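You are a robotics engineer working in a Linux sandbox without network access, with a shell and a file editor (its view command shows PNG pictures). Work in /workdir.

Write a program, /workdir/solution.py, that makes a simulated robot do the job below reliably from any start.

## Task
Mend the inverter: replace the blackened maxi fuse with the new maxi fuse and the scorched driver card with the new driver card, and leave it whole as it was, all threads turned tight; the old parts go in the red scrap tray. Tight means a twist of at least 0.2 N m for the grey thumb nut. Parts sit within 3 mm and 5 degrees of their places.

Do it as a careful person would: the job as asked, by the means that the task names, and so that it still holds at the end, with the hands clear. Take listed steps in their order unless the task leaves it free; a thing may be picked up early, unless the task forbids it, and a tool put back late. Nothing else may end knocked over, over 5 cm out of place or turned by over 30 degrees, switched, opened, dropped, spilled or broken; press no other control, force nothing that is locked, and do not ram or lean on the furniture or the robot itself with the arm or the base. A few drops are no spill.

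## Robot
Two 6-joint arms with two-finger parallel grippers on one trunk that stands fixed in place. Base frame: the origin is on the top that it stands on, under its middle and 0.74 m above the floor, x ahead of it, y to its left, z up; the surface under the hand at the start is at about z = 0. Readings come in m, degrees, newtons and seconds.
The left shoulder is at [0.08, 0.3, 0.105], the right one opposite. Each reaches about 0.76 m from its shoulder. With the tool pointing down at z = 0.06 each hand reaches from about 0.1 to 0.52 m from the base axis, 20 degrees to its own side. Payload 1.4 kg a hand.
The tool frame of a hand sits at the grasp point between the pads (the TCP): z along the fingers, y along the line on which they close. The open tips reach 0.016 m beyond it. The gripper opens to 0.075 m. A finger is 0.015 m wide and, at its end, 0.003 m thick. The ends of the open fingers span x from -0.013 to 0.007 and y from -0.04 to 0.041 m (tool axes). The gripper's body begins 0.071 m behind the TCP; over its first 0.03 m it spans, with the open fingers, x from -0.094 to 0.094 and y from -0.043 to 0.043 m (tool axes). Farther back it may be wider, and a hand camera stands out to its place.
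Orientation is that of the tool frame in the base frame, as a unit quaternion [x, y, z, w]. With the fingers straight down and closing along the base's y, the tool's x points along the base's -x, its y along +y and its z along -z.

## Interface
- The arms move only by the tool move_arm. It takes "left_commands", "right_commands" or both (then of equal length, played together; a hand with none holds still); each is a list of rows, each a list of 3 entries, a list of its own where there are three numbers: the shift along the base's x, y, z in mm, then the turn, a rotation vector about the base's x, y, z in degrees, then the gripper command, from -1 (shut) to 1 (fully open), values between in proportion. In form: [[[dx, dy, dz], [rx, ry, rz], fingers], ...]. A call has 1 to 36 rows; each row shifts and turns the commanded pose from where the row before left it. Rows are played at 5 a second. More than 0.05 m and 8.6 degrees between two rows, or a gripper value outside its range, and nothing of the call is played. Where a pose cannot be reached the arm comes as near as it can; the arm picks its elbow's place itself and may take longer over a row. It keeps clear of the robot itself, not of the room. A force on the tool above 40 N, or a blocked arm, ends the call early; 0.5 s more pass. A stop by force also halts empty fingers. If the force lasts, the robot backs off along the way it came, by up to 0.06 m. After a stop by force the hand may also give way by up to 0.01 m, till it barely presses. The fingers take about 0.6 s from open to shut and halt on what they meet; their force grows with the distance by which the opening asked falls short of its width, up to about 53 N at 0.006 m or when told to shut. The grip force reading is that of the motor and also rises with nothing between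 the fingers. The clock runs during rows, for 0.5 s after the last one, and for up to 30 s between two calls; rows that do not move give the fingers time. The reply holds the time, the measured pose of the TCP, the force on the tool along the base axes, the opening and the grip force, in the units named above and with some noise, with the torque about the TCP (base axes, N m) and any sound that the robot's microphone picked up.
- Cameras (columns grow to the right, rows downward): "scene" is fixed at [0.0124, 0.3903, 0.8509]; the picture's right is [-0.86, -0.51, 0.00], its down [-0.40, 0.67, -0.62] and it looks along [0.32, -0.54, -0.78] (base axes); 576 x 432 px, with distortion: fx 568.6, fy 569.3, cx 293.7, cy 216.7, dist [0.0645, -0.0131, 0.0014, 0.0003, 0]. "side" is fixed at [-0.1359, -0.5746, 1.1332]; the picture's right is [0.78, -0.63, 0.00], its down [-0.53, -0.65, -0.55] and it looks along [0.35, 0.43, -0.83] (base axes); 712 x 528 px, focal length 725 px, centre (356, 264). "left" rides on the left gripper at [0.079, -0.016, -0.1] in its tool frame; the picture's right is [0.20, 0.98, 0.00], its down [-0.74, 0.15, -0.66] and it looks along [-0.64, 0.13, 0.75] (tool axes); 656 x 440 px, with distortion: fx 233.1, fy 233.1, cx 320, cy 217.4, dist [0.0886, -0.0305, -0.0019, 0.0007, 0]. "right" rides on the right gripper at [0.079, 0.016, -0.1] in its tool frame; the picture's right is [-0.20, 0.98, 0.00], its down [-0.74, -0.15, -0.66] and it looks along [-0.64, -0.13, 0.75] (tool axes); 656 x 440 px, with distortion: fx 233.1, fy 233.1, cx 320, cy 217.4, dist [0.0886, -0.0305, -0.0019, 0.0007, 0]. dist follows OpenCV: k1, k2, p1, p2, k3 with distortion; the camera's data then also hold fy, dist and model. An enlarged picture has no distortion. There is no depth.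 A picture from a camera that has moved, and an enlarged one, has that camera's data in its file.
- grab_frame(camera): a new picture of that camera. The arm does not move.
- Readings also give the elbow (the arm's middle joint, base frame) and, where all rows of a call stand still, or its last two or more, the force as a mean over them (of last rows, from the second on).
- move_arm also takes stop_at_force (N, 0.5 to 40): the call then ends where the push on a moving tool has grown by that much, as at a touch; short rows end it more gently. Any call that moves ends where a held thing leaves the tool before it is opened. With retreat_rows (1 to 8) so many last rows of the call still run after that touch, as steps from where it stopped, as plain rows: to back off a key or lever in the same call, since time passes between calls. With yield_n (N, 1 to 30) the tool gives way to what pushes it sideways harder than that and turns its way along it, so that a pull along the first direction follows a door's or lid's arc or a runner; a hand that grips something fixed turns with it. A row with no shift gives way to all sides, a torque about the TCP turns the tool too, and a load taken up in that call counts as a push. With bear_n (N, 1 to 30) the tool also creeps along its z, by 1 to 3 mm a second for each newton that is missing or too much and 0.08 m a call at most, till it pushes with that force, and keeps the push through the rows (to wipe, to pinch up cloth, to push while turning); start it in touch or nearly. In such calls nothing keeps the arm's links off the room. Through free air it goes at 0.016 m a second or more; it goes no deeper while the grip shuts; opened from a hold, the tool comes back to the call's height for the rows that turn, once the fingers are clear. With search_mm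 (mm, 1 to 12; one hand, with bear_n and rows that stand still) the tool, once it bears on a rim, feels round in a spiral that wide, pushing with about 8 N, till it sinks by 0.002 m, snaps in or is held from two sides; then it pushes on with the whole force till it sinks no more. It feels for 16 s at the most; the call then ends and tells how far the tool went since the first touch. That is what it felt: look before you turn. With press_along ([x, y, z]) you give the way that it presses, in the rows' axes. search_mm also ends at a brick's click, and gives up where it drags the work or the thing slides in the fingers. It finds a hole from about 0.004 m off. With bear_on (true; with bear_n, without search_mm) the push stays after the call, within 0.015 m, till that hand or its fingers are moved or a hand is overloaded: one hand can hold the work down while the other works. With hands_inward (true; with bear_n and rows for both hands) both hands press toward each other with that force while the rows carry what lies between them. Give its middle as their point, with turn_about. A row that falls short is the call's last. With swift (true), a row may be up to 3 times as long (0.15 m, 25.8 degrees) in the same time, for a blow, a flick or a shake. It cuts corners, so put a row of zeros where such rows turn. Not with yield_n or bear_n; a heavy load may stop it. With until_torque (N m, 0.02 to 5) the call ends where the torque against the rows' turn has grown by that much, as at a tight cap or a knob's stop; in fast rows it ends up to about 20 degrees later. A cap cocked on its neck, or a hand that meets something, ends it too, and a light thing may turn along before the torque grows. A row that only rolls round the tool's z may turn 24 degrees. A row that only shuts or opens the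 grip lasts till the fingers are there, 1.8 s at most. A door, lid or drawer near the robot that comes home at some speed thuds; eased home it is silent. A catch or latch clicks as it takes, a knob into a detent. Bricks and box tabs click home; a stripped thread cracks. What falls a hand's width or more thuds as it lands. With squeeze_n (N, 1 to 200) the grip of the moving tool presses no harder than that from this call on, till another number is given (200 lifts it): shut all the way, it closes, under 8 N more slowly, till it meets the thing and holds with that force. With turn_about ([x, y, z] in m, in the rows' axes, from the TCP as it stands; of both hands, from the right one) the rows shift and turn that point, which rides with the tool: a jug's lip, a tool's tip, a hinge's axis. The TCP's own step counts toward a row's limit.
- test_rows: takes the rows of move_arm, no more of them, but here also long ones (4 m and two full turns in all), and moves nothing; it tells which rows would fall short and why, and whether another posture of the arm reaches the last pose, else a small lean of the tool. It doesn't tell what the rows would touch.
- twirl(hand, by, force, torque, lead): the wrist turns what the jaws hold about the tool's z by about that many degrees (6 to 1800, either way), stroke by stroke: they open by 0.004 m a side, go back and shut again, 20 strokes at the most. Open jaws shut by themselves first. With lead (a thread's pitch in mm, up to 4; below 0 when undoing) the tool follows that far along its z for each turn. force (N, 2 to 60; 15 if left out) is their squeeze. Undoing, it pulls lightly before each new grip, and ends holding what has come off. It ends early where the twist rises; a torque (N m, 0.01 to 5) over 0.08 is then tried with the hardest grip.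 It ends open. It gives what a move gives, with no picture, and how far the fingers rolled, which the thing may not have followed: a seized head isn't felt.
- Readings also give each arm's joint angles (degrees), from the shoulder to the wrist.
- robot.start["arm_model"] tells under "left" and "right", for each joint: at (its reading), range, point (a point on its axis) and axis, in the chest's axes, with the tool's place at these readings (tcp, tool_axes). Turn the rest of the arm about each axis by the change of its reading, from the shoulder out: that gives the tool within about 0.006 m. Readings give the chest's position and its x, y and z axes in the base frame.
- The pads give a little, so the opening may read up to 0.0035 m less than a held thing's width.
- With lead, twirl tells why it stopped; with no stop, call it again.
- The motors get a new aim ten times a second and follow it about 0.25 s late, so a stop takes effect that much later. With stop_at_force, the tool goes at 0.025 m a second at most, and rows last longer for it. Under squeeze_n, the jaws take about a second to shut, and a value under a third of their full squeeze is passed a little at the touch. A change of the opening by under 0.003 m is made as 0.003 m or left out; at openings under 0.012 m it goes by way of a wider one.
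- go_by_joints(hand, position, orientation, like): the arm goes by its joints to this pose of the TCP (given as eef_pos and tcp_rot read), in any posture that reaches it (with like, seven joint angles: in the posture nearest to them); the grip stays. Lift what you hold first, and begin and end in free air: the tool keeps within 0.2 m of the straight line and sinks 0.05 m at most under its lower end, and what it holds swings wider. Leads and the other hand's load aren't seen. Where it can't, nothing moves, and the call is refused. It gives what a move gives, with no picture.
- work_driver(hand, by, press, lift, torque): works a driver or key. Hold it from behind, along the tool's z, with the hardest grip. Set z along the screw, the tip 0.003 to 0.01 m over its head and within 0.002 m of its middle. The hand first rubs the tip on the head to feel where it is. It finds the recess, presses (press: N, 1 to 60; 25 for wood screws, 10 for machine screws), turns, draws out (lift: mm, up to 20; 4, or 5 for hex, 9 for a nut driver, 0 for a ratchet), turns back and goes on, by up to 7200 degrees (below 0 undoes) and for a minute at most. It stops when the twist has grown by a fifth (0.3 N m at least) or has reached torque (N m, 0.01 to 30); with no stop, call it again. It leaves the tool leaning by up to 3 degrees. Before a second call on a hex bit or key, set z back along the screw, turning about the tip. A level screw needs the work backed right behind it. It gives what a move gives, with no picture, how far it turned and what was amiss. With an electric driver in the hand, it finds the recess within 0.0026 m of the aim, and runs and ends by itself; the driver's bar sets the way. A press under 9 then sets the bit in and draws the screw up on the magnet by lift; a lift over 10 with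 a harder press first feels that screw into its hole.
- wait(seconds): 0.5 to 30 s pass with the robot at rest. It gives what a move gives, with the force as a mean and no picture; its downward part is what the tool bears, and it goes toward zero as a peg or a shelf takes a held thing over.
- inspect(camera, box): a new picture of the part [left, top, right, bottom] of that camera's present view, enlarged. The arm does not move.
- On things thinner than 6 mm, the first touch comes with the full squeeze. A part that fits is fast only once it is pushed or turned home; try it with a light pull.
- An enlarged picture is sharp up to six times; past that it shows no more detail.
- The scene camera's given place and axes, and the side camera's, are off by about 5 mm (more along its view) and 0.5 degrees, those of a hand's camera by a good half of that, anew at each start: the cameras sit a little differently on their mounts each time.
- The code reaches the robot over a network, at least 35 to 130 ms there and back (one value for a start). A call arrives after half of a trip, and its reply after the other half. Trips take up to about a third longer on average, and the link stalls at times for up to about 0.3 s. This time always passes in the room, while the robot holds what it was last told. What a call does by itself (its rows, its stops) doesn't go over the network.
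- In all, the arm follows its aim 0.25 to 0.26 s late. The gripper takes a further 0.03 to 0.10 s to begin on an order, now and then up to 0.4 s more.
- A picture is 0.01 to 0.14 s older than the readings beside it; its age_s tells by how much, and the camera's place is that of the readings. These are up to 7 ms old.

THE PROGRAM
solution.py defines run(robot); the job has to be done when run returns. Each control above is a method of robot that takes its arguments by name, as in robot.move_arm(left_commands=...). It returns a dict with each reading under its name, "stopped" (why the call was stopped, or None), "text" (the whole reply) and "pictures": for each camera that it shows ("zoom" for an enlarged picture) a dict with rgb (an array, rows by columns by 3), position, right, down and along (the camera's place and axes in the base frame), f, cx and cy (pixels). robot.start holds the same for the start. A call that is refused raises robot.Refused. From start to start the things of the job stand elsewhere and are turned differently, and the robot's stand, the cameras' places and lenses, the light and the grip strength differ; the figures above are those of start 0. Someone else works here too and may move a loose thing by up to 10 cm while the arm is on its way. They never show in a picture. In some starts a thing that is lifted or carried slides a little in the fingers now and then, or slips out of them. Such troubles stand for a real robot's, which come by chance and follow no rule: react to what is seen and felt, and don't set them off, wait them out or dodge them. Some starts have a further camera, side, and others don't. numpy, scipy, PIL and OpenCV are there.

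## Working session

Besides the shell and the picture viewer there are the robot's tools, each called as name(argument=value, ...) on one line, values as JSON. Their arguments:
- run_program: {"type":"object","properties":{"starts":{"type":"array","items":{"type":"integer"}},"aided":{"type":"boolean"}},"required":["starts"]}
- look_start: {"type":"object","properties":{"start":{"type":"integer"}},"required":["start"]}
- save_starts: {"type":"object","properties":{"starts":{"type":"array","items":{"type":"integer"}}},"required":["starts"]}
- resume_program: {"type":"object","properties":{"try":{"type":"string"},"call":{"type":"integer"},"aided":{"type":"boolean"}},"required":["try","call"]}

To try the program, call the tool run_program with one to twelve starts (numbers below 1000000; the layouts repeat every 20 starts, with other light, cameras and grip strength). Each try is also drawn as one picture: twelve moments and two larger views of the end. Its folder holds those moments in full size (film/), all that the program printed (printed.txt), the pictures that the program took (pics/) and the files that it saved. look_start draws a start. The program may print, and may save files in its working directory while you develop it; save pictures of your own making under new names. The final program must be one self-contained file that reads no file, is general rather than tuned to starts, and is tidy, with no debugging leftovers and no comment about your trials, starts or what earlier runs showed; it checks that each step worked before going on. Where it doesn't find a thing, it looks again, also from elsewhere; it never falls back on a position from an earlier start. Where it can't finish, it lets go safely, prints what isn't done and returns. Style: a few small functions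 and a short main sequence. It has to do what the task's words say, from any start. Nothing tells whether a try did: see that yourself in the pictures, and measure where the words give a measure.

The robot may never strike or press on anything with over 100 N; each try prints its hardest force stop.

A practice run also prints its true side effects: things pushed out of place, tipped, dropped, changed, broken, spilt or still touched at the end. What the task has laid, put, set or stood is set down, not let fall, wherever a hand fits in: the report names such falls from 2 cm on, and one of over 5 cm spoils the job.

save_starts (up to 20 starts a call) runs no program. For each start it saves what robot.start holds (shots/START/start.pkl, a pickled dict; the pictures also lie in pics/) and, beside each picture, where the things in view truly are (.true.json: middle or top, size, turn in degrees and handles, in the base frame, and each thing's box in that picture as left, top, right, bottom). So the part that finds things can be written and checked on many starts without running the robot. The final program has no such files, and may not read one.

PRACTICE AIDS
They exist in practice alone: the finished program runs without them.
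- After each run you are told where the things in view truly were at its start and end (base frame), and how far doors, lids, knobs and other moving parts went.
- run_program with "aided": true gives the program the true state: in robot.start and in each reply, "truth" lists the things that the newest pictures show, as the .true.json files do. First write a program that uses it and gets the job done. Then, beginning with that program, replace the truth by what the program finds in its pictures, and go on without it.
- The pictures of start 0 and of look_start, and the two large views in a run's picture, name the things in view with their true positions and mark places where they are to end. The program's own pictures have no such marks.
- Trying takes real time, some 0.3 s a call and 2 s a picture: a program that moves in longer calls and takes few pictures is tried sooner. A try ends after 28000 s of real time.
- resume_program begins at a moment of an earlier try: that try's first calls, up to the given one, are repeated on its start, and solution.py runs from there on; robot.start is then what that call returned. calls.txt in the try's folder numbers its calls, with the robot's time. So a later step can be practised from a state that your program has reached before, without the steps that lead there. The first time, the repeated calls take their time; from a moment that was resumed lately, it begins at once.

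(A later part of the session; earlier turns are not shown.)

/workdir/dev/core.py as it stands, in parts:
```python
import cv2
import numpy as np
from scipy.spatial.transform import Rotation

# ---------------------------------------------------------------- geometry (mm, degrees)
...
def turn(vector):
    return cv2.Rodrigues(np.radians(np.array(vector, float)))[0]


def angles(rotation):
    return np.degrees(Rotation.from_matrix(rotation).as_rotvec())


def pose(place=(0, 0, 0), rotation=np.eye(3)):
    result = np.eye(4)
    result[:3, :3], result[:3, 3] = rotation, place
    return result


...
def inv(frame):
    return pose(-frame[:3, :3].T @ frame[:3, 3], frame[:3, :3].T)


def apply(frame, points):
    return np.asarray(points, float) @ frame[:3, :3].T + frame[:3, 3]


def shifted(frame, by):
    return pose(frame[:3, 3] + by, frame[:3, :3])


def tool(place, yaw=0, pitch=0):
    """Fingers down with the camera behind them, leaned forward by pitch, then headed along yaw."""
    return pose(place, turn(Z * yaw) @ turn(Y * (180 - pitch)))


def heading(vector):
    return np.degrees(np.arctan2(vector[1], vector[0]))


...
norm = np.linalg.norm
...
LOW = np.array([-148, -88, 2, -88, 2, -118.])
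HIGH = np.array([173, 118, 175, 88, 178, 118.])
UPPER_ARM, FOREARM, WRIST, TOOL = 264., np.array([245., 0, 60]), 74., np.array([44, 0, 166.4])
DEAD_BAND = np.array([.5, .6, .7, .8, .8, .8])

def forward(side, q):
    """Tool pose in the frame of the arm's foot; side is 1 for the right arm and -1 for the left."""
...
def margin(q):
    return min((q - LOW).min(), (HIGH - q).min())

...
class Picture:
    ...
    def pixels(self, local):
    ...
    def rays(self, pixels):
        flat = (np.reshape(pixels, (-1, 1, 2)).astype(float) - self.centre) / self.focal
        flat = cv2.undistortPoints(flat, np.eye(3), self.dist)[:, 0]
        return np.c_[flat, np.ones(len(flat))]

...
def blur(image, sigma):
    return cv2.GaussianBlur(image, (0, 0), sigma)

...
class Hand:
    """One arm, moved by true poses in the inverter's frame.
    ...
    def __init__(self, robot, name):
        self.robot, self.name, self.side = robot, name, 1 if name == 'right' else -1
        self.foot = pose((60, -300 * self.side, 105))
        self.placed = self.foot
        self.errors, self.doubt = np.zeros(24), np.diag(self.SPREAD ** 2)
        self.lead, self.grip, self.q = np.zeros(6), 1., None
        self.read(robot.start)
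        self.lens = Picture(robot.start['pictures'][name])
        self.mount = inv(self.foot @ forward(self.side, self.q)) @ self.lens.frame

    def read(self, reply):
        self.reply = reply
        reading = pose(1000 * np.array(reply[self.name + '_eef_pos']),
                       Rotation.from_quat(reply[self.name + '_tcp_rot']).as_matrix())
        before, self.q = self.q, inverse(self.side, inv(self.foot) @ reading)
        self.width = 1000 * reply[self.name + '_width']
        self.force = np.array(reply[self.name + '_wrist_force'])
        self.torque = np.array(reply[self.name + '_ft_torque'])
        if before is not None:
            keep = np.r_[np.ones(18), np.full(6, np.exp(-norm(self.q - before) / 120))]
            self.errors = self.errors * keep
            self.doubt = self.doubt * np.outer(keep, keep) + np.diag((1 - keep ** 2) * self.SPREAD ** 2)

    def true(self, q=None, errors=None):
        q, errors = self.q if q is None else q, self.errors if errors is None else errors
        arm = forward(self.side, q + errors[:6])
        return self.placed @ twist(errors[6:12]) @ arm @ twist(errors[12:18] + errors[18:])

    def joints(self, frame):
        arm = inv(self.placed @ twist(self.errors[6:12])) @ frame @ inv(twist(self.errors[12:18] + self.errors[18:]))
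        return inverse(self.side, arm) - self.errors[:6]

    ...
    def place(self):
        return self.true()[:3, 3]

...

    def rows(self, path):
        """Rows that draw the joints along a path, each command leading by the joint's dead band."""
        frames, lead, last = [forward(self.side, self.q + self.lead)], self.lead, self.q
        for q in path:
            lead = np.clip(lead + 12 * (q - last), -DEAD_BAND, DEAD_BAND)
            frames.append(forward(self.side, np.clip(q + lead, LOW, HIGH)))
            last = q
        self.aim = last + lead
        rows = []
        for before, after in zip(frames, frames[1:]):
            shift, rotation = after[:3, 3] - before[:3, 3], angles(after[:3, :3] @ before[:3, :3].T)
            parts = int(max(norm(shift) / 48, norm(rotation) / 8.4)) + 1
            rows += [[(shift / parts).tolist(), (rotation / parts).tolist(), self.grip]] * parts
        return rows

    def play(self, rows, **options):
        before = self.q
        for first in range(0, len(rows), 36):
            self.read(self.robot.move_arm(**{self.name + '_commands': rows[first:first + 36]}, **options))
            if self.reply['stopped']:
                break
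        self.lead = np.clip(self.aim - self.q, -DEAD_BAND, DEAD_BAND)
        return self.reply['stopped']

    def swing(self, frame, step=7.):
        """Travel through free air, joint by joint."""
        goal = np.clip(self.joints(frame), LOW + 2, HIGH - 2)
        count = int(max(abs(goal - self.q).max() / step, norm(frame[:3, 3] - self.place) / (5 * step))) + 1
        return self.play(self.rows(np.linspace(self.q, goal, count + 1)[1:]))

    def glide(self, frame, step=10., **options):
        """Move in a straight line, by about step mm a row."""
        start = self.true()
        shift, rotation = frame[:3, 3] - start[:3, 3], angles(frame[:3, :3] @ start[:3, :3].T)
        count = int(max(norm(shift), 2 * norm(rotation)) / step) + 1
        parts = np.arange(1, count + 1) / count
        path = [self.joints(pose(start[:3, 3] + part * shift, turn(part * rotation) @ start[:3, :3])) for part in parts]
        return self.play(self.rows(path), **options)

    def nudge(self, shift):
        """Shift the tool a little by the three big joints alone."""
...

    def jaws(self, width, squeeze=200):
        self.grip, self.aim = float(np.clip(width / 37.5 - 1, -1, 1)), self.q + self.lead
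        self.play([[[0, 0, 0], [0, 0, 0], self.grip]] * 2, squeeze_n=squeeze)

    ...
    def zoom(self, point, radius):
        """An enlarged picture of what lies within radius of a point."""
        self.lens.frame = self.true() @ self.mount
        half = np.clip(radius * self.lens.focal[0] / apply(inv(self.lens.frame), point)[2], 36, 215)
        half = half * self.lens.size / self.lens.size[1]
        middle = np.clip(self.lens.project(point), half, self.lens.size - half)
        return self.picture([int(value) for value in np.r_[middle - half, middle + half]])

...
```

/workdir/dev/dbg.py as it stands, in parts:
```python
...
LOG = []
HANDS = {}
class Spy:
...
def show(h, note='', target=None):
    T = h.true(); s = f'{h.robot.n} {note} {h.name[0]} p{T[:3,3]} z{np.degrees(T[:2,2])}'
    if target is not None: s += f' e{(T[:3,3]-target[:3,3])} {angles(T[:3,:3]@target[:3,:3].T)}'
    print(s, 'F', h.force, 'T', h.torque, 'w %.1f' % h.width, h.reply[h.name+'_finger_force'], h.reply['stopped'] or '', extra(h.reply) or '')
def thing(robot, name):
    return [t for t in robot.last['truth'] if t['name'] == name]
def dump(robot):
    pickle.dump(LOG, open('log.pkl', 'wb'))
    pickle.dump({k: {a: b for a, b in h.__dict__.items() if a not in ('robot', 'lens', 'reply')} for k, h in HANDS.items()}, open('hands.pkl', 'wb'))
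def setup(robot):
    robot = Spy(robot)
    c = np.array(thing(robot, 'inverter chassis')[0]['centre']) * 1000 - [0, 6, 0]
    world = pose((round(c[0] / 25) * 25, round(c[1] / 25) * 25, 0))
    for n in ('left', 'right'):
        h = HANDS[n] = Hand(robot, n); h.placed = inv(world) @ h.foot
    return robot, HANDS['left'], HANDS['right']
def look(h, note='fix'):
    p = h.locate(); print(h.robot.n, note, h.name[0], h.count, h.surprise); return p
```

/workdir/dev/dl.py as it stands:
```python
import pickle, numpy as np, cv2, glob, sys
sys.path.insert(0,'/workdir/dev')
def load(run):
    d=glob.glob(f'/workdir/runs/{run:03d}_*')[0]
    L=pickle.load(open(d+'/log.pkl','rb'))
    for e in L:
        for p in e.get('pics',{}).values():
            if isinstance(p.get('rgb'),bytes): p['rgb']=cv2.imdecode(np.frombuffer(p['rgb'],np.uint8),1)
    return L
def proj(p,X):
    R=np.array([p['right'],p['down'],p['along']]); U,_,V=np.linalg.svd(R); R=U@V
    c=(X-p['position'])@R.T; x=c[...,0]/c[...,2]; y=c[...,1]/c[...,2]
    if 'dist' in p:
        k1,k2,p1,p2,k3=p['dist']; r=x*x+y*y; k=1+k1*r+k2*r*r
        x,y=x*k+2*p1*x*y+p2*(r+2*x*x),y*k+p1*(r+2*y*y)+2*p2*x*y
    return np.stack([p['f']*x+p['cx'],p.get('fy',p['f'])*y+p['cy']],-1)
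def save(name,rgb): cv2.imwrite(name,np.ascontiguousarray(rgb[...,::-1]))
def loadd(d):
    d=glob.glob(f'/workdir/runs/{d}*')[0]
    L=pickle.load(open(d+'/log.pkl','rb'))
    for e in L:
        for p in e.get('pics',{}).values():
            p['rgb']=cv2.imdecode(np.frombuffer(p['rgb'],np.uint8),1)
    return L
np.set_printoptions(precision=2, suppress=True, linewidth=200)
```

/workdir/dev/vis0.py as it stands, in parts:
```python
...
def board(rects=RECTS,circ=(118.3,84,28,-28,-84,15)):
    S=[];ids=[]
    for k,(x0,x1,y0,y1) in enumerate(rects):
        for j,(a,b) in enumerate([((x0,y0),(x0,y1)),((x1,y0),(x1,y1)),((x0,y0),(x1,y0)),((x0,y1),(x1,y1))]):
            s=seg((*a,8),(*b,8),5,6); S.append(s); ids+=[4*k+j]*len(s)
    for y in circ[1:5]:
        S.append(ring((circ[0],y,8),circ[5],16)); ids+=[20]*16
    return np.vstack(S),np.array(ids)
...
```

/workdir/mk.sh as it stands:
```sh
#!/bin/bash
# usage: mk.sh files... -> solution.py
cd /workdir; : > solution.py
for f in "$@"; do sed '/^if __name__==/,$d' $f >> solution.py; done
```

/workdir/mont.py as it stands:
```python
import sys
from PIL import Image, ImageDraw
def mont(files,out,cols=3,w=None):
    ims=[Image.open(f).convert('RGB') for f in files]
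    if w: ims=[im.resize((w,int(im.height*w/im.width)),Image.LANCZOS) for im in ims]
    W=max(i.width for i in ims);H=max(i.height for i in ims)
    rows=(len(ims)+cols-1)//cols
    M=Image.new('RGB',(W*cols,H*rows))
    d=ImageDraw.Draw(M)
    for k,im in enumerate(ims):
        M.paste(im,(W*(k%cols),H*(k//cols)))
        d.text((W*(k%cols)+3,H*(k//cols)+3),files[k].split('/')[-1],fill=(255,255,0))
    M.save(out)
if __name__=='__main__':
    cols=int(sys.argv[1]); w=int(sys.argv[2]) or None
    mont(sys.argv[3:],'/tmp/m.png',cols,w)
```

View /tmp/m.png

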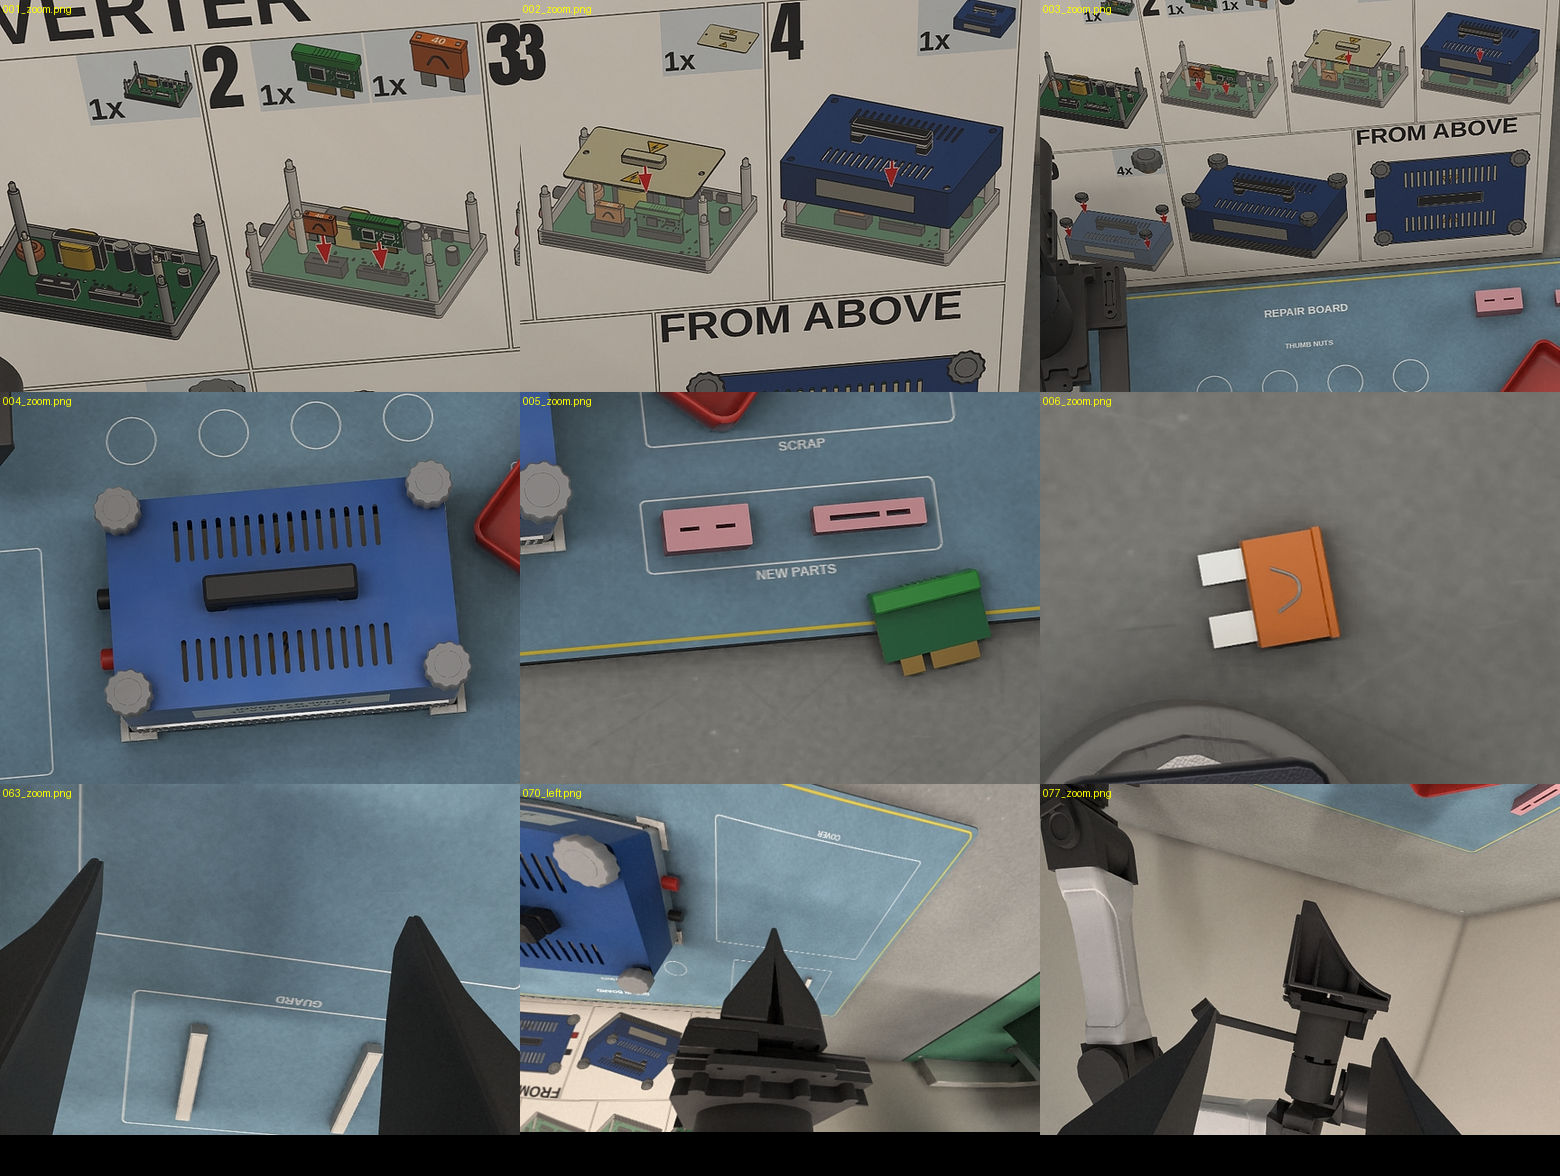

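```bash
cd /workdir && python3 - <<'E'
s=open('dev/core.py').read()
s=s.replace("DEAD_BAND = np.array([.5, .6, .7, .8, .8, .8])","DEAD_BAND = np.array([.42, .7, .6, .42, .6, .55])\nPLAY = np.array([.17, .04, .03, .06, .1, .14])\nAPEX = np.array([7., 0, 13])")
s=s.replace("self.lead, self.grip, self.q = np.zeros(6), 1., None","self.lead, self.slack, self.grip, self.q = np.zeros(6), np.zeros(6), 1., None")
s=s.replace("""        if before is not None:
            keep""","""        if before is not None:
            self.slack = np.clip(self.slack + self.q - before, -PLAY, PLAY)
            keep""")
s=s.replace("arm = forward(self.side, q + errors[:6])","arm = forward(self.side, q - np.clip(self.slack + q - self.q, -PLAY, PLAY) + errors[:6])")
s=s.replace("""    def joints(self, frame):
        arm""","""    def joints(self, frame):
        \"\"\"Motor angles for a true pose, before the gears' play.\"\"\"
        arm""")
a=s.index("    def rows(self, path):"); b=s.index("    def jaws(self")
s=s[:a]+'''    def rows(self, path):
        """Rows that draw the joints along a path, each command leading by the joint's play and dead band."""
        frames, lead, slack, last = [forward(self.side, self.q + self.lead)], self.lead, self.slack, self.q - self.slack
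        for q in path:
            lead = np.clip(lead + 15 * (q - last), -DEAD_BAND, DEAD_BAND)
            slack = np.clip(slack + 3 * (q - last), -PLAY, PLAY)
            frames.append(forward(self.side, np.clip(q + slack + lead, LOW, HIGH)))
            last = q
        self.aim = last + slack + lead
        rows = []
        for before, after in zip(frames, frames[1:]):
            shift, rotation = after[:3, 3] - before[:3, 3], angles(after[:3, :3] @ before[:3, :3].T)
            parts = int(max(norm(shift) / 48, norm(rotation) / 8.4)) + 1
            rows += [[(shift / parts).tolist(), (rotation / parts).tolist(), self.grip]] * parts
        return rows

    def still(self, count=1):
        return [[[0, 0, 0], [0, 0, 0], self.grip]] * count

    def play(self, rows, **options):
        for first in range(0, len(rows), 36):
            self.read(self.robot.move_arm(**{self.name + '_commands': rows[first:first + 36]}, **options))
            if self.reply['stopped']:
                break
        self.lead = np.clip(self.aim - self.q, -DEAD_BAND, DEAD_BAND)
        return self.reply['stopped']

    def swing(self, frame, step=7.):
        """Travel through free air, joint by joint."""
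        start, goal = self.q - self.slack, np.clip(self.joints(frame), LOW + 2, HIGH - 2)
        count = int(max(abs(goal - start).max() / step, norm(frame[:3, 3] - self.place) / (5 * step))) + 1
        return self.play(self.rows(np.linspace(start, goal, count + 1)[1:]) + self.still(2))

    def path(self, frame, step):
        start = self.true()
        shift, rotation = frame[:3, 3] - start[:3, 3], angles(frame[:3, :3] @ start[:3, :3].T)
        count = int(max(norm(shift), 2 * norm(rotation)) / step) + 1
        return [self.joints(pose(start[:3, 3] + part * shift, turn(part * rotation) @ start[:3, :3]))
                for part in np.arange(1, count + 1) / count]

    def glide(self, frame, step=10., **options):
        """Move in a straight line, by about step mm a row."""
        return self.play(self.rows(self.path(frame, step)) + self.still(2), **options)

    def nudge(self, shift):
        """Shift the tool a little by those of the three big joints that matter."""
        links = self.q - self.slack
        slopes = np.stack([self.true(self.q + unit)[:3, 3] - self.true(self.q - unit)[:3, 3] for unit in np.eye(6)[:3]], 1) / 2
        change = np.linalg.solve(slopes, shift)
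        change[abs(change) * norm(slopes, axis=0) < .25] = 0
        return self.play(self.rows([links + np.r_[change, 0, 0, 0]]) + self.still(2))

    def settle(self, frame, within=.6, square=.7):
        for _ in range(8):
            if norm(angles(frame[:3, :3] @ self.true()[:3, :3].T)) > square:
                self.glide(frame)
            elif norm(frame[:3, 3] - self.place) > within:
                self.nudge(frame[:3, 3] - self.place)
            else:
                return True
        return False

'''+s[b:]
s=s.replace("self.play([[[0, 0, 0], [0, 0, 0], self.grip]] * 2, squeeze_n=squeeze)","self.play(self.still(2), squeeze_n=squeeze)")
s=s.replace("import numpy as np\n","import numpy as np\nfrom scipy.optimize import least_squares\n")
s+='''
    def fingertips(self):
        """Rays from the camera to the two fingertips."""
        picture = self.picture([232, 140, 408, 258])
        bright, found = blur(picture.rgb, .8).max(2), []
        for side in (-1, 1):
            x, y = picture.pixels(apply(inv(self.mount), [5, side * (self.width / 2 + 1), 16])).astype(int)
            left, top = max(x - 45, 0), max(y - 45, 0)
            patch = bright[top:y + 45, left:x + 45]
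            dark = patch < (np.percentile(patch, 4) + np.median(patch[:10])) / 2
            _, labels, stats, _ = cv2.connectedComponentsWithStats(dark.astype(np.uint8))
            rows, columns = np.nonzero(labels == 1 + stats[1:, 4].argmax())
            widths = np.bincount(rows)
            share = np.clip(150 - np.cumsum(widths) + widths, 0, widths) / np.maximum(widths, 1)
            found.append([np.average(columns, weights=share[rows]) + left, np.average(rows, weights=share[rows]) + top])
        return picture.rays(np.array(found))[:, :2]

    def calibrate(self):
        """Find where the camera sits on the hand, from its view of the fingertips over the bare board."""
        views = []
        for width in (75, 50, 25):
            self.jaws(width)
            views.append((self.width, self.fingertips()))

        def mount(five):
            return pose(self.mount[:3, 3] + five[:3], turn([five[3], 0, five[4]]) @ self.mount[:3, :3])

        def misses(five):
            tips = np.array([apply(inv(mount(five)), APEX + np.outer([-1, 1], Y) * (width / 2 + 1.57)) for width, _ in views])
            return np.r_[140 * (tips[..., :2] / tips[..., 2:] - [rays for _, rays in views]).ravel(), .03 * five[3:]]

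        result = least_squares(misses, np.zeros(5))
        self.cal = np.r_[result.x, abs(result.fun).max()]
        if abs(result.fun).max() > .4:
            return False
        self.mount = mount(result.x)
        return True
'''
open('dev/core.py','w').write(s)
E
cat > dev/e5.py <<'E'
def reach(h, place, yaws):
    return max((tool(place, y) for y in yaws), key=lambda f: margin(h.joints(f)))
def run(robot):
    robot,L,R=setup(robot)
    try:
        for h,p,yaw in ((L,(-10,240,110),0),(R,(60,-330,110),0)):
            look(h); h.swing(tool(p,yaw)); look(h); h.picture(); print(h.calibrate(), h.cal); look(h)
        R.swing(tool((-150,-450,150),-30,10))
        h=L; n=np.array([-51,86,0.])
        f=tool(n+Z*125,-45); h.jaws(45); h.swing(f); look(h); h.settle(f); show(h,'above',f); look(h); h.zoom(n+Z*90,30)
        f=tool(n+Z*100,-45); h.glide(f,5); show(h,'down',f); h.settle(f); show(h,'down',f); look(h); h.zoom(n+Z*90,30)
        h.jaws(0,15); show(h,'shut'); h.zoom(n+Z*90,30)
        for k in range(2):
            h.read(robot.twirl(hand='left',by=-360,force=20,lead=-1.0)); show(h,'twirl'); print([t['centre']+[t['yaw']] for t in thing(robot,'grey thumb nut')]); h.zoom(n+Z*90,30)
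    finally: dump(robot)
E
./mk.sh dev/core.py dev/dbg.py dev/e5.py
```

```text
(no output)
```

run_program(starts=[4], aided=true)

```text
start 4: the program ran to its end; ended at 101 s after 44 calls; force stops 0; side effects: inv nut is still touched; picture: runs/007_start4/film.png
truly, at the start (base frame, m): inverter guard middle [0.325, 0.1, 0.069], turned -90.0 degrees; inverter cover middle [0.325, 0.1, 0.067], turned -90.0 degrees; new maxi fuse middle [0.151, -0.108, 0.005], turned -124.0 degrees; new driver card middle [0.128, -0.208, 0.004], turned 93.0 degrees; grey thumb nut middle [0.274, 0.186, 0.088], turned -90.0 degrees; grey thumb nut middle [0.376, 0.186, 0.088], turned -90.0 degrees; grey thumb nut middle [0.273, 0.014, 0.088], turned -90.0 degrees; grey thumb nut middle [0.376, 0.014, 0.088], turned -90.0 degrees; inv scrap top [0.349, -0.088, 0.012], turned -126.0 degrees; inverter chassis middle [0.325, 0.106, 0.048], turned -90.0 degrees; repair kit board middle [0.375, 0.1, 0.011], turned -90.0 degrees; red scrap tray middle [0.349, -0.088, 0.021], turned -126.0 degrees; inverter leaflet middle [0.643, 0.1, 0.133], turned -90.0 degrees
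truly, at the end (base frame, m): inverter guard middle [0.325, 0.1, 0.069], turned -90.0 degrees; inverter cover middle [0.325, 0.1, 0.067], turned -90.0 degrees; new maxi fuse middle [0.151, -0.108, 0.005], turned -124.0 degrees; new driver card middle [0.128, -0.208, 0.004], turned 93.0 degrees; grey thumb nut middle [0.274, 0.187, 0.088], turned 24.0 degrees; grey thumb nut middle [0.377, 0.187, 0.088], turned -90.0 degrees; grey thumb nut middle [0.273, 0.014, 0.088], turned -90.0 degrees; grey thumb nut middle [0.376, 0.014, 0.088], turned -90.0 degrees; inv scrap top [0.349, -0.088, 0.012], turned -126.0 degrees; inverter chassis middle [0.325, 0.107, 0.048], turned -90.0 degrees; repair kit board middle [0.375, 0.1, 0.011], turned -90.0 degrees; red scrap tray middle [0.349, -0.088, 0.021], turned -126.0 degrees; inverter leaflet middle [0.643, 0.1, 0.133], turned -90.0 degrees
1 fix l 261 [-0.38 -2.41 -2.24  0.11  2.08  2.25]
3 fix l 240 [ 0.85 -1.65  1.43  0.23  0.16 -0.01]
True [ 0.56 -3.22 -2.79 -0.31 -0.12  0.02]
11 fix l 92 [ 0.01  0.01  0.   -0.05  0.04 -0.  ]
12 fix r 58 [ 5.35  2.6  -8.89  0.02 -0.46  1.16]
14 fix r 96 [ 3.81  4.21 -6.66  0.51  0.21  1.37]
False [ 4.01  3.44 -5.36  0.79 -0.51  2.94]
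22 fix r 85 [ 0.05  0.14 -0.05 -0.02  0.01  0.01]
26 fix l 328 [3.67 3.4  1.36 0.92 0.26 0.21]
29 above l p[-50.57  86.18 124.69] z[-0.13  0.07] e[ 0.43  0.18 -0.31] [ 0.07  0.13 -0.3 ] F [-2.9  3.2 -2.3] T [-0.03  0.06 -0.02] w 45.0 0.1  
30 fix l 349 [ 0.34 -0.08 -0.3  -0.09  0.09 -0.03]
32 down l p[-49.19  84.88 102.7 ] z[ 0.57 -0.25] e[ 1.81 -1.12  2.7 ] [-0.25 -0.57  0.02] F [ 0.2 -0.5  2.2] T [ 0.07  0.04 -0.04] w 45.0 0.1  
36 down l p[-50.99  85.94 100.56] z[ 0.25 -0.06] e[ 0.01 -0.06  0.56] [-0.06 -0.25  0.03] F [ 1.3 -1.4 -1.5] T [ 0.06  0.03 -0.01] w 45.0 0.2  
37 fix l 308 [-0.48 -0.06  0.45 -0.03  0.09 -0.02]
39 shut l p[-50.61  85.5  100.19] z[0.23 0.02] F [ 0.4 -0.6 -0.2] T [ 0.06 -0.03 -0.06] w 25.4 14.9  
41 twirl l p[-49.01  85.47  96.72] z[ 0.4  -0.35] F [ 3.8 -2.   1.6] T [ 0.1   0.15 -0.06] w 25.1 16.4 the arm has no room for the strokes ['fingers rolled: -120.0', 'strokes: 5', 'stopped: the arm has no room for the strokes']
[[0.274, 0.187, 0.088, 24.0], [0.377, 0.187, 0.088, -90.0], [0.273, 0.014, 0.088, -90.0], [0.376, 0.014, 0.088, -90.0]]
43 twirl l p[-49.31  89.52  96.93] z[ 0.17 -0.62] F [ 3.5 -2.9  2.7] T [ 0.12 -0.02 -0.01] w 25.1 16.1 the arm has no room for the strokes ['fingers rolled: -3.0', 'strokes: 3', 'stopped: the arm has no room for the strokes']
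[[0.274, 0.187, 0.088, 24.0], [0.377, 0.187, 0.088, -90.0], [0.273, 0.014, 0.088, -90.0], [0.376, 0.014, 0.088, -90.0]]
```

```bash
cd /workdir && ls runs/007_start4/pics/*.png | tr '\n' ' '; python3 mont.py 3 520 runs/007_start4/pics/0{04,06,15,17,30,31,37,38,42}_*.png; python3 - <<'E'
import sys; sys.path.insert(0,'dev')
from dl import *
for e in loadd('007'):
    if e['call']=='twirl': print(e['text'])
    if e['n'] in(39,41,43): print(e['left_joint angles'])
E
```

```text
runs/007_start4/pics/000_left.png runs/007_start4/pics/000_right.png runs/007_start4/pics/000_scene.png runs/007_start4/pics/000_side.png runs/007_start4/pics/001_left.png runs/007_start4/pics/003_left.png runs/007_start4/pics/004_left.png runs/007_start4/pics/006_zoom.png runs/007_start4/pics/008_zoom.png runs/007_start4/pics/011_zoom.png runs/007_start4/pics/012_left.png runs/007_start4/pics/013_right.png runs/007_start4/pics/015_right.png runs/007_start4/pics/016_right.png runs/007_start4/pics/018_zoom.png runs/007_start4/pics/020_zoom.png runs/007_start4/pics/023_zoom.png runs/007_start4/pics/024_right.png runs/007_start4/pics/029_left.png runs/007_start4/pics/033_left.png runs/007_start4/pics/034_zoom.png runs/007_start4/pics/041_left.png runs/007_start4/pics/042_zoom.png runs/007_start4/pics/045_zoom.png runs/007_start4/pics/048_zoom.png runs/007_start4/pics/051_zoom.png [32.0, 1.3, 0.0, 108.8, 67.1, 90.8, -10.4]
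time: 74.5
left_eef_pos: [0.276, 0.1853, 0.0991]
left_tcp_rot: [0.759, -0.65, 0.025, -0.005]
left_wrist_force: [3.8, -2.0, 1.6]
left_ft_torque: [0.1, 0.15, -0.06]
left_width: 0.0251
left_finger_force: 16.4
left_joint angles: [18.4, -13.7, 0.0, 122.8, 67.9, 89.5, 117.2]
left_elbow: [0.0201, 0.3132, 0.3621]
right_eef_pos: [0.1784, -0.3565, 0.1469]
right_tcp_rot: [0.25, 0.963, -0.019, 0.093]
right_wrist_force: [-0.1, -1.0, -0.1]
right_ft_torque: [-0.03, 0.0, 0.01]
right_width: 0.025
right_finger_force: 0.1
right_joint angles: [-26.5, -31.1, 0.0, 121.1, 79.1, 89.9, 2.6]
right_elbow: [-0.0441, -0.2479, 0.331]
chest position: [0.0, -0.0, 0.105]
chest axes: [[1.0, 0.0, 0.0], [0.0, 1.0, 0.0], [0.0, 0.0, 1.0]]
fingers rolled: -120.0
strokes: 5
stopped: the arm has no room for the strokes
[18.4, -13.7, 0.0, 122.8, 67.9, 89.5, 117.2]
time: 101.0
left_eef_pos: [0.2756, 0.1896, 0.0993]
left_tcp_rot: [0.765, -0.643, 0.025, -0.002]
left_wrist_force: [3.5, -2.9, 2.7]
left_ft_torque: [0.12, -0.02, -0.01]
left_width: 0.0251
left_finger_force: 16.1
left_joint angles: [17.3, -14.0, 0.0, 123.1, 68.2, 89.2, 117.2]
left_elbow: [0.018, 0.3128, 0.361]
right_eef_pos: [0.1783, -0.3565, 0.1469]
right_tcp_rot: [0.25, 0.963, -0.019, 0.093]
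right_wrist_force: [0.5, 0.5, 0.2]
right_ft_torque: [0.01, 0.0, 0.01]
right_width: 0.025
right_finger_force: 0.0
right_joint angles: [-26.6, -31.1, 0.0, 121.1, 79.1, 89.9, 2.6]
right_elbow: [-0.0441, -0.2479, 0.331]
chest position: [0.0, -0.0, 0.105]
chest axes: [[1.0, 0.0, 0.0], [0.0, 1.0, 0.0], [0.0, 0.0, 1.0]]
fingers rolled: -3.0
strokes: 3
stopped: the arm has no room for the strokes
[17.3, -14.0, 0.0, 123.1, 68.2, 89.2, 117.2]Traceback (most recent call last):
  File "/workdir/mont.py", line 16, in <module>
    mont(sys.argv[3:],'/tmp/m.png',cols,w)
    ~~~~^^^^^^^^^^^^^^^^^^^^^^^^^^^^^^^^^^
  File "/workdir/mont.py", line 4, in mont
    ims=[Image.open(f).convert('RGB') for f in files]
         ~~~~~~~~~~^^^
    fp = builtins.open(filename, "rb")
FileNotFoundError: [Errno 2] No such file or directory: 'runs/007_start4/pics/017_*.png'
```

View /tmp/m.png

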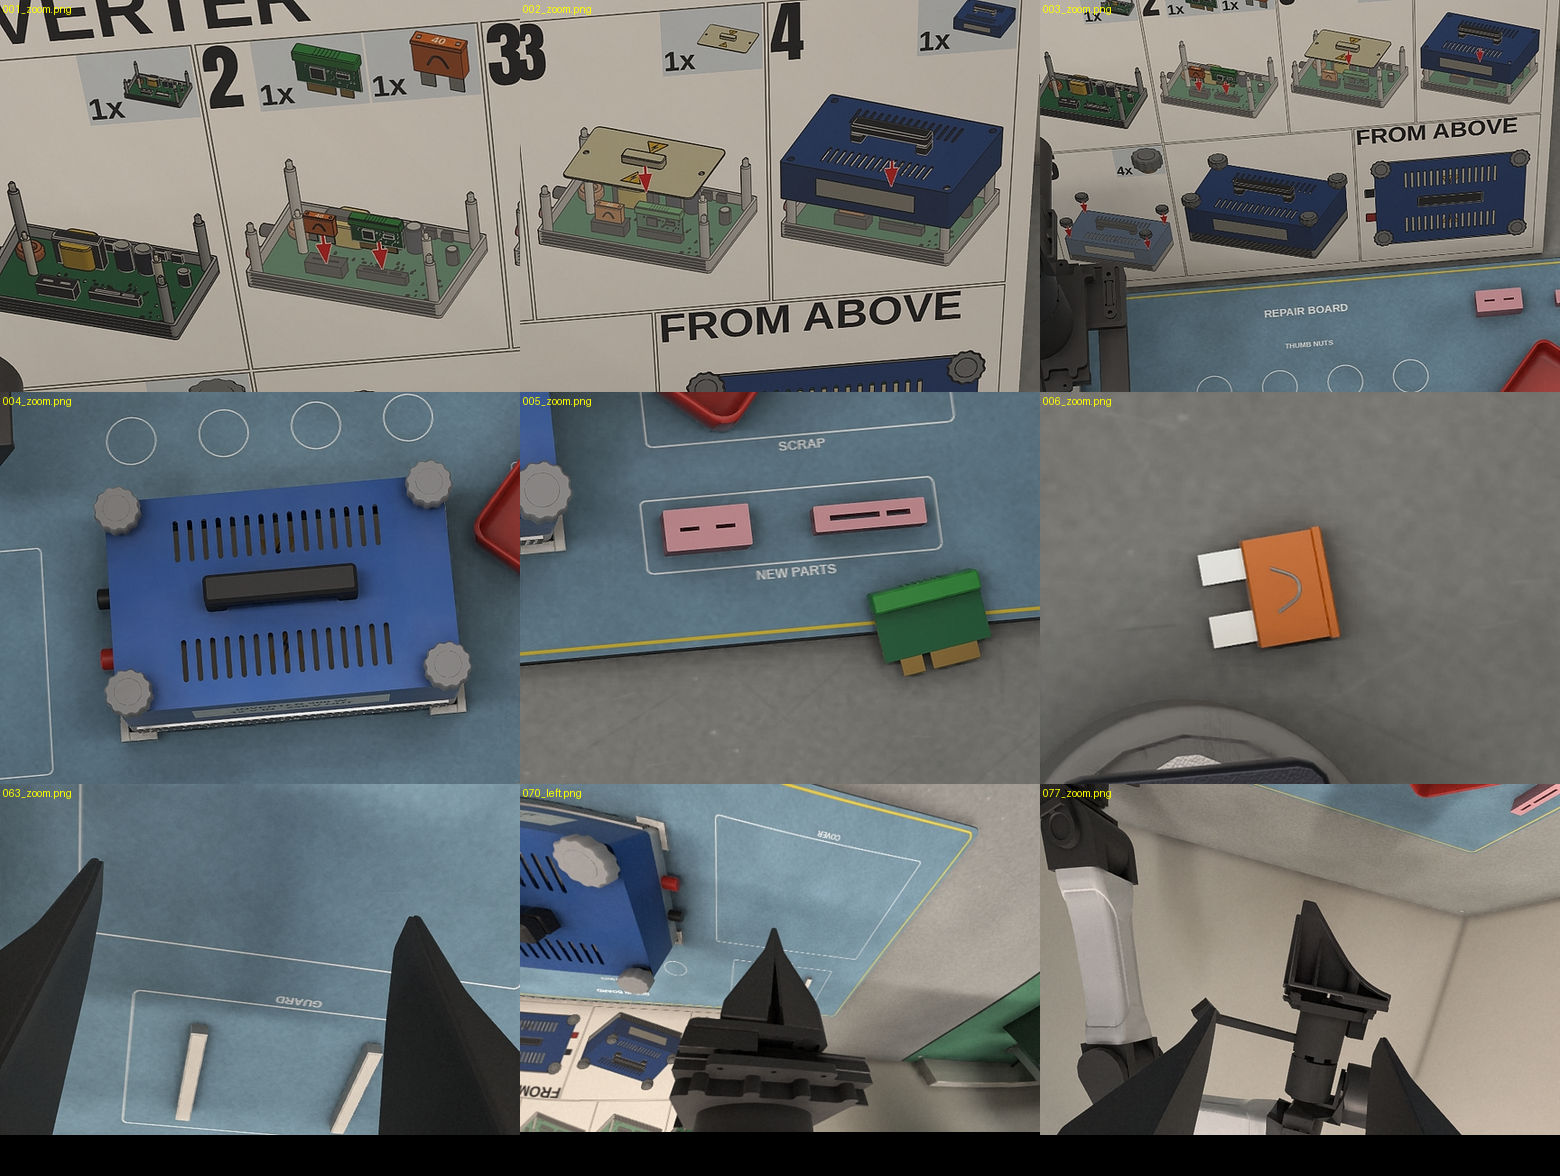

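```bash
cd /workdir && python3 mont.py 3 480 runs/007_start4/pics/0{04,16,18,33,34,41,42,45,48}_*.png
```

```text
(no output)
```

View /tmp/m.png

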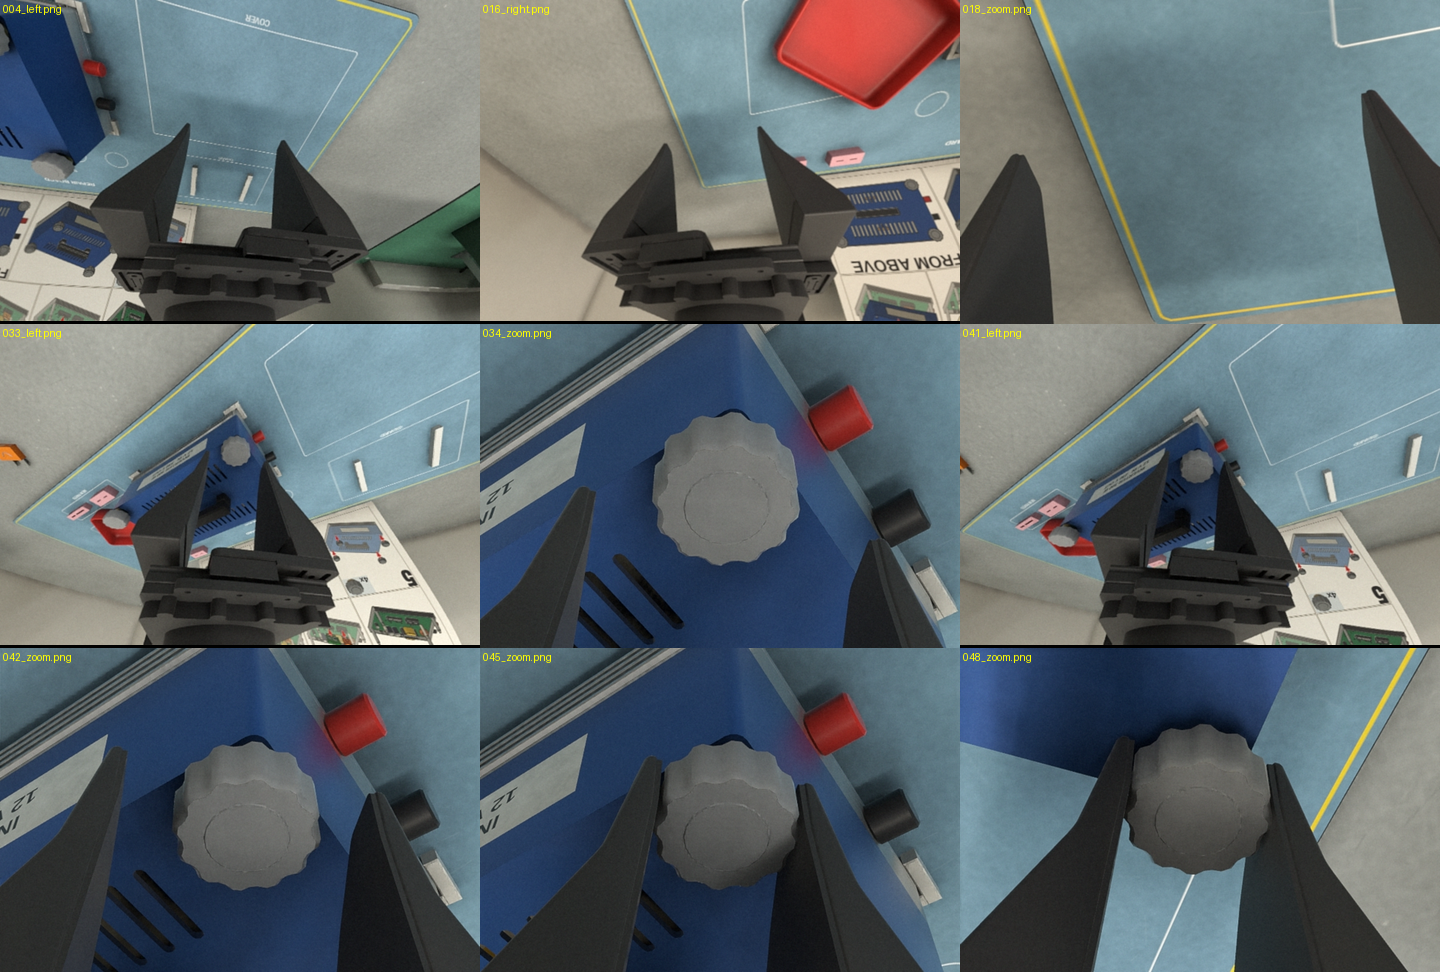

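```bash
cd /workdir && cut -c1-150 runs/007_start4/calls.txt | head -30; ls runs/007_start4
```

```text
1 0.1 s grab_frame
2 2.1 s move_arm
3 2.2 s grab_frame
4 2.3 s grab_frame
5 3.3 s move_arm
6 3.3 s inspect
7 4.5 s move_arm
8 4.6 s inspect
9 5.8 s move_arm
10 5.8 s inspect
11 5.9 s grab_frame
12 6.1 s grab_frame
13 7.7 s move_arm
14 7.7 s grab_frame
15 7.9 s grab_frame
16 8.9 s move_arm
17 9.0 s inspect
18 10.2 s move_arm
19 10.2 s inspect
20 11.4 s move_arm
21 11.5 s inspect
22 11.6 s grab_frame
23 14.2 s move_arm
24 15.3 s move_arm
25 17.8 s move_arm
26 17.8 s grab_frame
27 19.0 s move_arm
28 20.2 s move_arm
29 21.3 s move_arm
30 21.4 s grab_frame
calls.txt
film
film.png
hands.pkl
log.pkl
pics
printed.txt
solution.py
```

```bash
cd /workdir && python3 - <<'E'
s=open('dev/core.py').read()
s=s.replace('''    def rows(self, path):''','''    def rows(self, path, swift=False):''')
s=s.replace("parts = int(max(norm(shift) / 48, norm(rotation) / 8.4)) + 1","parts = int(max(norm(shift) / 48, norm(rotation) / 8.4) / (3 if swift else 1)) + 1")
s=s.replace('''    def nudge(self, shift):''','''    def reaching(self, place, yaw, room=3):
        """The most upright tool pose at this place and heading that leaves the joints some room."""
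        frames = [tool(place, yaw, pitch) for pitch in range(0, 41)]
        return next((frame for frame in frames if (HIGH - self.joints(frame))[3] > room), frames[-1])

    def bearing(self, place):
        return heading(place - self.placed[:3, 3])

    def roll(self, place, start, end, rise=0., step=18., **options):
        """Turn the tool about the upright through a place, from one heading to another."""
        count = int(abs(end - start) / step) + 1
        parts = np.arange(1, count + 1) / count
        path = [self.joints(self.reaching(place + Z * rise * part, start + part * (end - start))) for part in parts]
        return self.play(self.rows(path, True) + self.still(), swift=True, **options)

    @property
    def yaw(self):
        return heading(self.true()[:3, 1]) - 90

    def nudge(self, shift):''')
open('dev/core.py','w').write(s)
s=open('dev/dbg.py').read()
s=s[:s.index('def dump')]+'''def hstate(): return {k: {a: b for a, b in h.__dict__.items() if a not in ('robot', 'lens', 'reply')} for k, h in HANDS.items()}
MARKS = {}; JOB = {}
def mark(robot, label=''):
    MARKS[robot.n] = pickle.dumps((hstate(), JOB)); print('mark', robot.n, label)
def dump(robot):
    MARKS[robot.n] = pickle.dumps((hstate(), JOB))
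    pickle.dump(LOG, open('log.pkl', 'wb')); pickle.dump(MARKS, open('marks.pkl', 'wb'))
def resume(robot, run, n):
    import glob
    robot = Spy(robot); robot.n = n
    hs, job = pickle.loads(pickle.load(open(glob.glob(f'/workdir/runs/{run}*')[0] + '/marks.pkl', 'rb'))[n]); JOB.update(job)
    for k in hs:
        h = HANDS[k] = Hand.__new__(Hand); h.__dict__.update(hs[k]); h.robot = robot
        h.lens = Picture(robot._r.grab_frame(camera=k)['pictures'][k]); robot.n += 1; h.read(robot.start)
    return robot, HANDS['left'], HANDS['right']
'''+s[s.index('def setup'):]
open('dev/dbg.py','w').write(s)
E
cat > dev/e5.py <<'E'
def nuts(robot,h): return [(np.round(apply(h.placed@inv(h.foot),1000*np.array(t['centre']))).tolist(),t['yaw']) for t in thing(robot,'grey thumb nut')]
def run(robot):
    robot,L,R=setup(robot)
    try:
        for h,p,yaw in ((L,(-10,240,110),0),(R,(-10,-340,110),25)):
            look(h); h.swing(tool(p,yaw)); look(h); print(h.calibrate(), h.cal); look(h)
        R.swing(tool((-150,-450,150),-30,10))
        h=L; n=np.array([-51,86,0.]); b=h.bearing(n)
        f=tool(n+Z*125,b-100); h.jaws(48); h.swing(f); look(h); h.settle(f,1)
        f=tool(n+Z*100,b-100); h.glide(f,5); look(h); h.settle(f,1); show(h,'down',f); mark(robot)
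        p=n+Z*100
        for k in range(8):
            h.jaws(0,20); z0=h.place[2]; show(h,'shut')
            h.roll(p,b-100,b+100,3); show(h,'rolled')
            h.glide(shifted(h.true(),Z*6),3); show(h,'pulled'); h.zoom(n+Z*90,30); print(nuts(robot,h)[:1])
            if h.place[2]>z0+7: break
            h.glide(tool(p,b+100)); h.jaws(48); h.roll(p,b+100,b-100); show(h,'back')
    finally: dump(robot)
E
./mk.sh dev/core.py dev/dbg.py dev/e5.py
```

```text
(no output)
```

run_program(starts=[4], aided=true)

```text
start 4: the program ran to its end; ended at 142 s after 93 calls; force stops 0; side effects: none; picture: runs/008_start4/film.png
truly, at the start (base frame, m): inverter guard middle [0.325, 0.1, 0.069], turned -90.0 degrees; inverter cover middle [0.325, 0.1, 0.067], turned -90.0 degrees; new maxi fuse middle [0.151, -0.108, 0.005], turned -124.0 degrees; new driver card middle [0.128, -0.208, 0.004], turned 93.0 degrees; grey thumb nut middle [0.274, 0.186, 0.088], turned -90.0 degrees; grey thumb nut middle [0.376, 0.186, 0.088], turned -90.0 degrees; grey thumb nut middle [0.273, 0.014, 0.088], turned -90.0 degrees; grey thumb nut middle [0.376, 0.014, 0.088], turned -90.0 degrees; inv scrap top [0.349, -0.088, 0.012], turned -126.0 degrees; inverter chassis middle [0.325, 0.106, 0.048], turned -90.0 degrees; repair kit board middle [0.375, 0.1, 0.011], turned -90.0 degrees; red scrap tray middle [0.349, -0.088, 0.021], turned -126.0 degrees; inverter leaflet middle [0.643, 0.1, 0.133], turned -90.0 degrees
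truly, at the end (base frame, m): inverter guard middle [0.325, 0.1, 0.069], turned -90.0 degrees; inverter cover middle [0.325, 0.1, 0.067], turned -90.0 degrees; new maxi fuse middle [0.151, -0.108, 0.005], turned -124.0 degrees; new driver card middle [0.128, -0.208, 0.004], turned 93.0 degrees; grey thumb nut middle [0.274, 0.187, 0.093], turned 58.0 degrees; grey thumb nut middle [0.377, 0.187, 0.088], turned -90.0 degrees; grey thumb nut middle [0.273, 0.014, 0.088], turned -90.0 degrees; grey thumb nut middle [0.376, 0.014, 0.088], turned -90.0 degrees; inv scrap top [0.349, -0.088, 0.012], turned -126.0 degrees; inverter chassis middle [0.325, 0.107, 0.048], turned -90.0 degrees; repair kit board middle [0.375, 0.1, 0.011], turned -90.0 degrees; red scrap tray middle [0.349, -0.088, 0.021], turned -126.0 degrees; inverter leaflet middle [0.643, 0.1, 0.133], turned -90.0 degrees
09] w 25.3 16.6  
54 pulled l p[-54.06  82.56  98.76] z[0.46 0.2 ] F [ 3.1 -5.5 -7.2] T [ 0.    0.01 -0.09] w 25.3 16.2  
[([-51.0, 87.0, 90.0], 145.0)]
58 back l p[-48.59  91.2  107.05] z[-1.51 -0.51] F [ 3.3 -2.1  1.9] T [ 0.   -0.04  0.07] w 48.2 0.1  
59 shut l p[-49.18  91.26 106.43] z[-1.82 -0.37] F [1.7 0.9 0.7] T [-0.14 -0.06  0.03] w 25.2 16.9  
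60 rolled l p[-54.13  80.25 106.7 ] z[ 1.66 -1.04] F [ 2.5 -2.4  4.8] T [-0.07 -0.1  -0.07] w 25.2 16.3  
61 pulled l p[-54.33  80.55 107.36] z[ 1.36 -0.85] F [ 0.7 -3.2 -6.7] T [-0.15 -0.11 -0.07] w 25.2 16.7  
[([-51.0, 87.0, 90.0], -16.0)]
65 back l p[-51.59  93.77  97.76] z[ 0.31 -1.99] F [ 4.1 -1.3  2.6] T [ 0.02 -0.05  0.05] w 48.2 0.0  
66 shut l p[-50.12  91.54  96.79] z[ 0.6  -2.21] F [ 4.  -0.5  1.1] T [-0.02  0.08  0.07] w 25.4 16.4  
67 rolled l p[-54.94  80.53  98.63] z[ 1.14 -0.67] F [ 4.3 -6.6 -0.9] T [ 0.03 -0.04 -0.1 ] w 25.4 16.1  
68 pulled l p[-54.94  80.62  99.01] z[ 1.11 -0.66] F [ 4.3 -6.5 -5.2] T [-0.12 -0.01  0.  ] w 25.4 15.8  
[([-51.0, 87.0, 91.0], -179.0)]
72 back l p[-45.89  90.4  112.22] z[-2.06 -0.67] F [ 4.1 -1.5  1.6] T [ 0.04 -0.03  0.06] w 48.4 0.0  
73 shut l p[-48.42  91.86 111.07] z[-2.45 -0.37] F [ 4.7 -1.7  1.7] T [0.08 0.16 0.07] w 24.5 16.2  
74 rolled l p[-54.72  79.56 110.42] z[ 2.2  -1.78] F [ 2.4 -1.3  7.6] T [-0.07 -0.09 -0.05] w 24.8 17.5  
75 pulled l p[-54.58  79.81 110.67] z[ 2.06 -1.63] F [ 1.9 -2.1 -1.2] T [-0.14 -0.03 -0.06] w 24.8 17.6  
[([-51.0, 87.0, 91.0], 18.0)]
79 back l p[-54.05  96.43  93.55] z[ 1.72 -1.86] F [ 4.1 -0.1  4.3] T [-0.03 -0.12  0.09] w 47.8 0.0  
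80 shut l p[-50.12  92.06  93.66] z[ 2.37 -2.86] F [ 4.1 -0.2  1.6] T [0.04 0.19 0.13] w 25.4 16.3  
81 rolled l p[-55.21  80.07  96.77] z[ 2.35 -1.23] F [ 4.5 -5.9 -2.1] T [-0.08 -0.05 -0.07] w 25.4 16.8  
82 pulled l p[-54.94  80.13  97.35] z[ 2.15 -1.1 ] F [  6.7  -5.5 -10.8] T [-0.13  0.07 -0.06] w 25.3 16.5  
[([-51.0, 87.0, 92.0], -143.0)]
86 back l p[-48.67  91.07 109.85] z[-2.   -1.02] F [ 3.9 -1.4  2. ] T [-0.04 -0.06  0.07] w 48.2 0.0  
87 shut l p[-49.07  91.38 109.77] z[-2.29 -0.81] F [ 2.7 -0.9  1.9] T [-0.01 -0.06  0.12] w 25.1 16.3  
88 rolled l p[-54.14  80.18 109.56] z[ 1.71 -1.28] F [ 3.  -1.8  5.1] T [-0.05 -0.04 -0.13] w 25.2 16.4  
89 pulled l p[-54.28  80.39 110.46] z[ 1.69 -1.25] F [ 1.1 -2.8 -4.9] T [-0.11 -0.05 -0.05] w 25.1 16.5  
[([-51.0, 87.0, 93.0], 57.0)]
93 back l p[-51.75  92.09  95.86] z[ 0.37 -1.81] F [ 4.6 -1.6  1.3] T [ 0.04 -0.08  0.08] w 48.1 0.1
```

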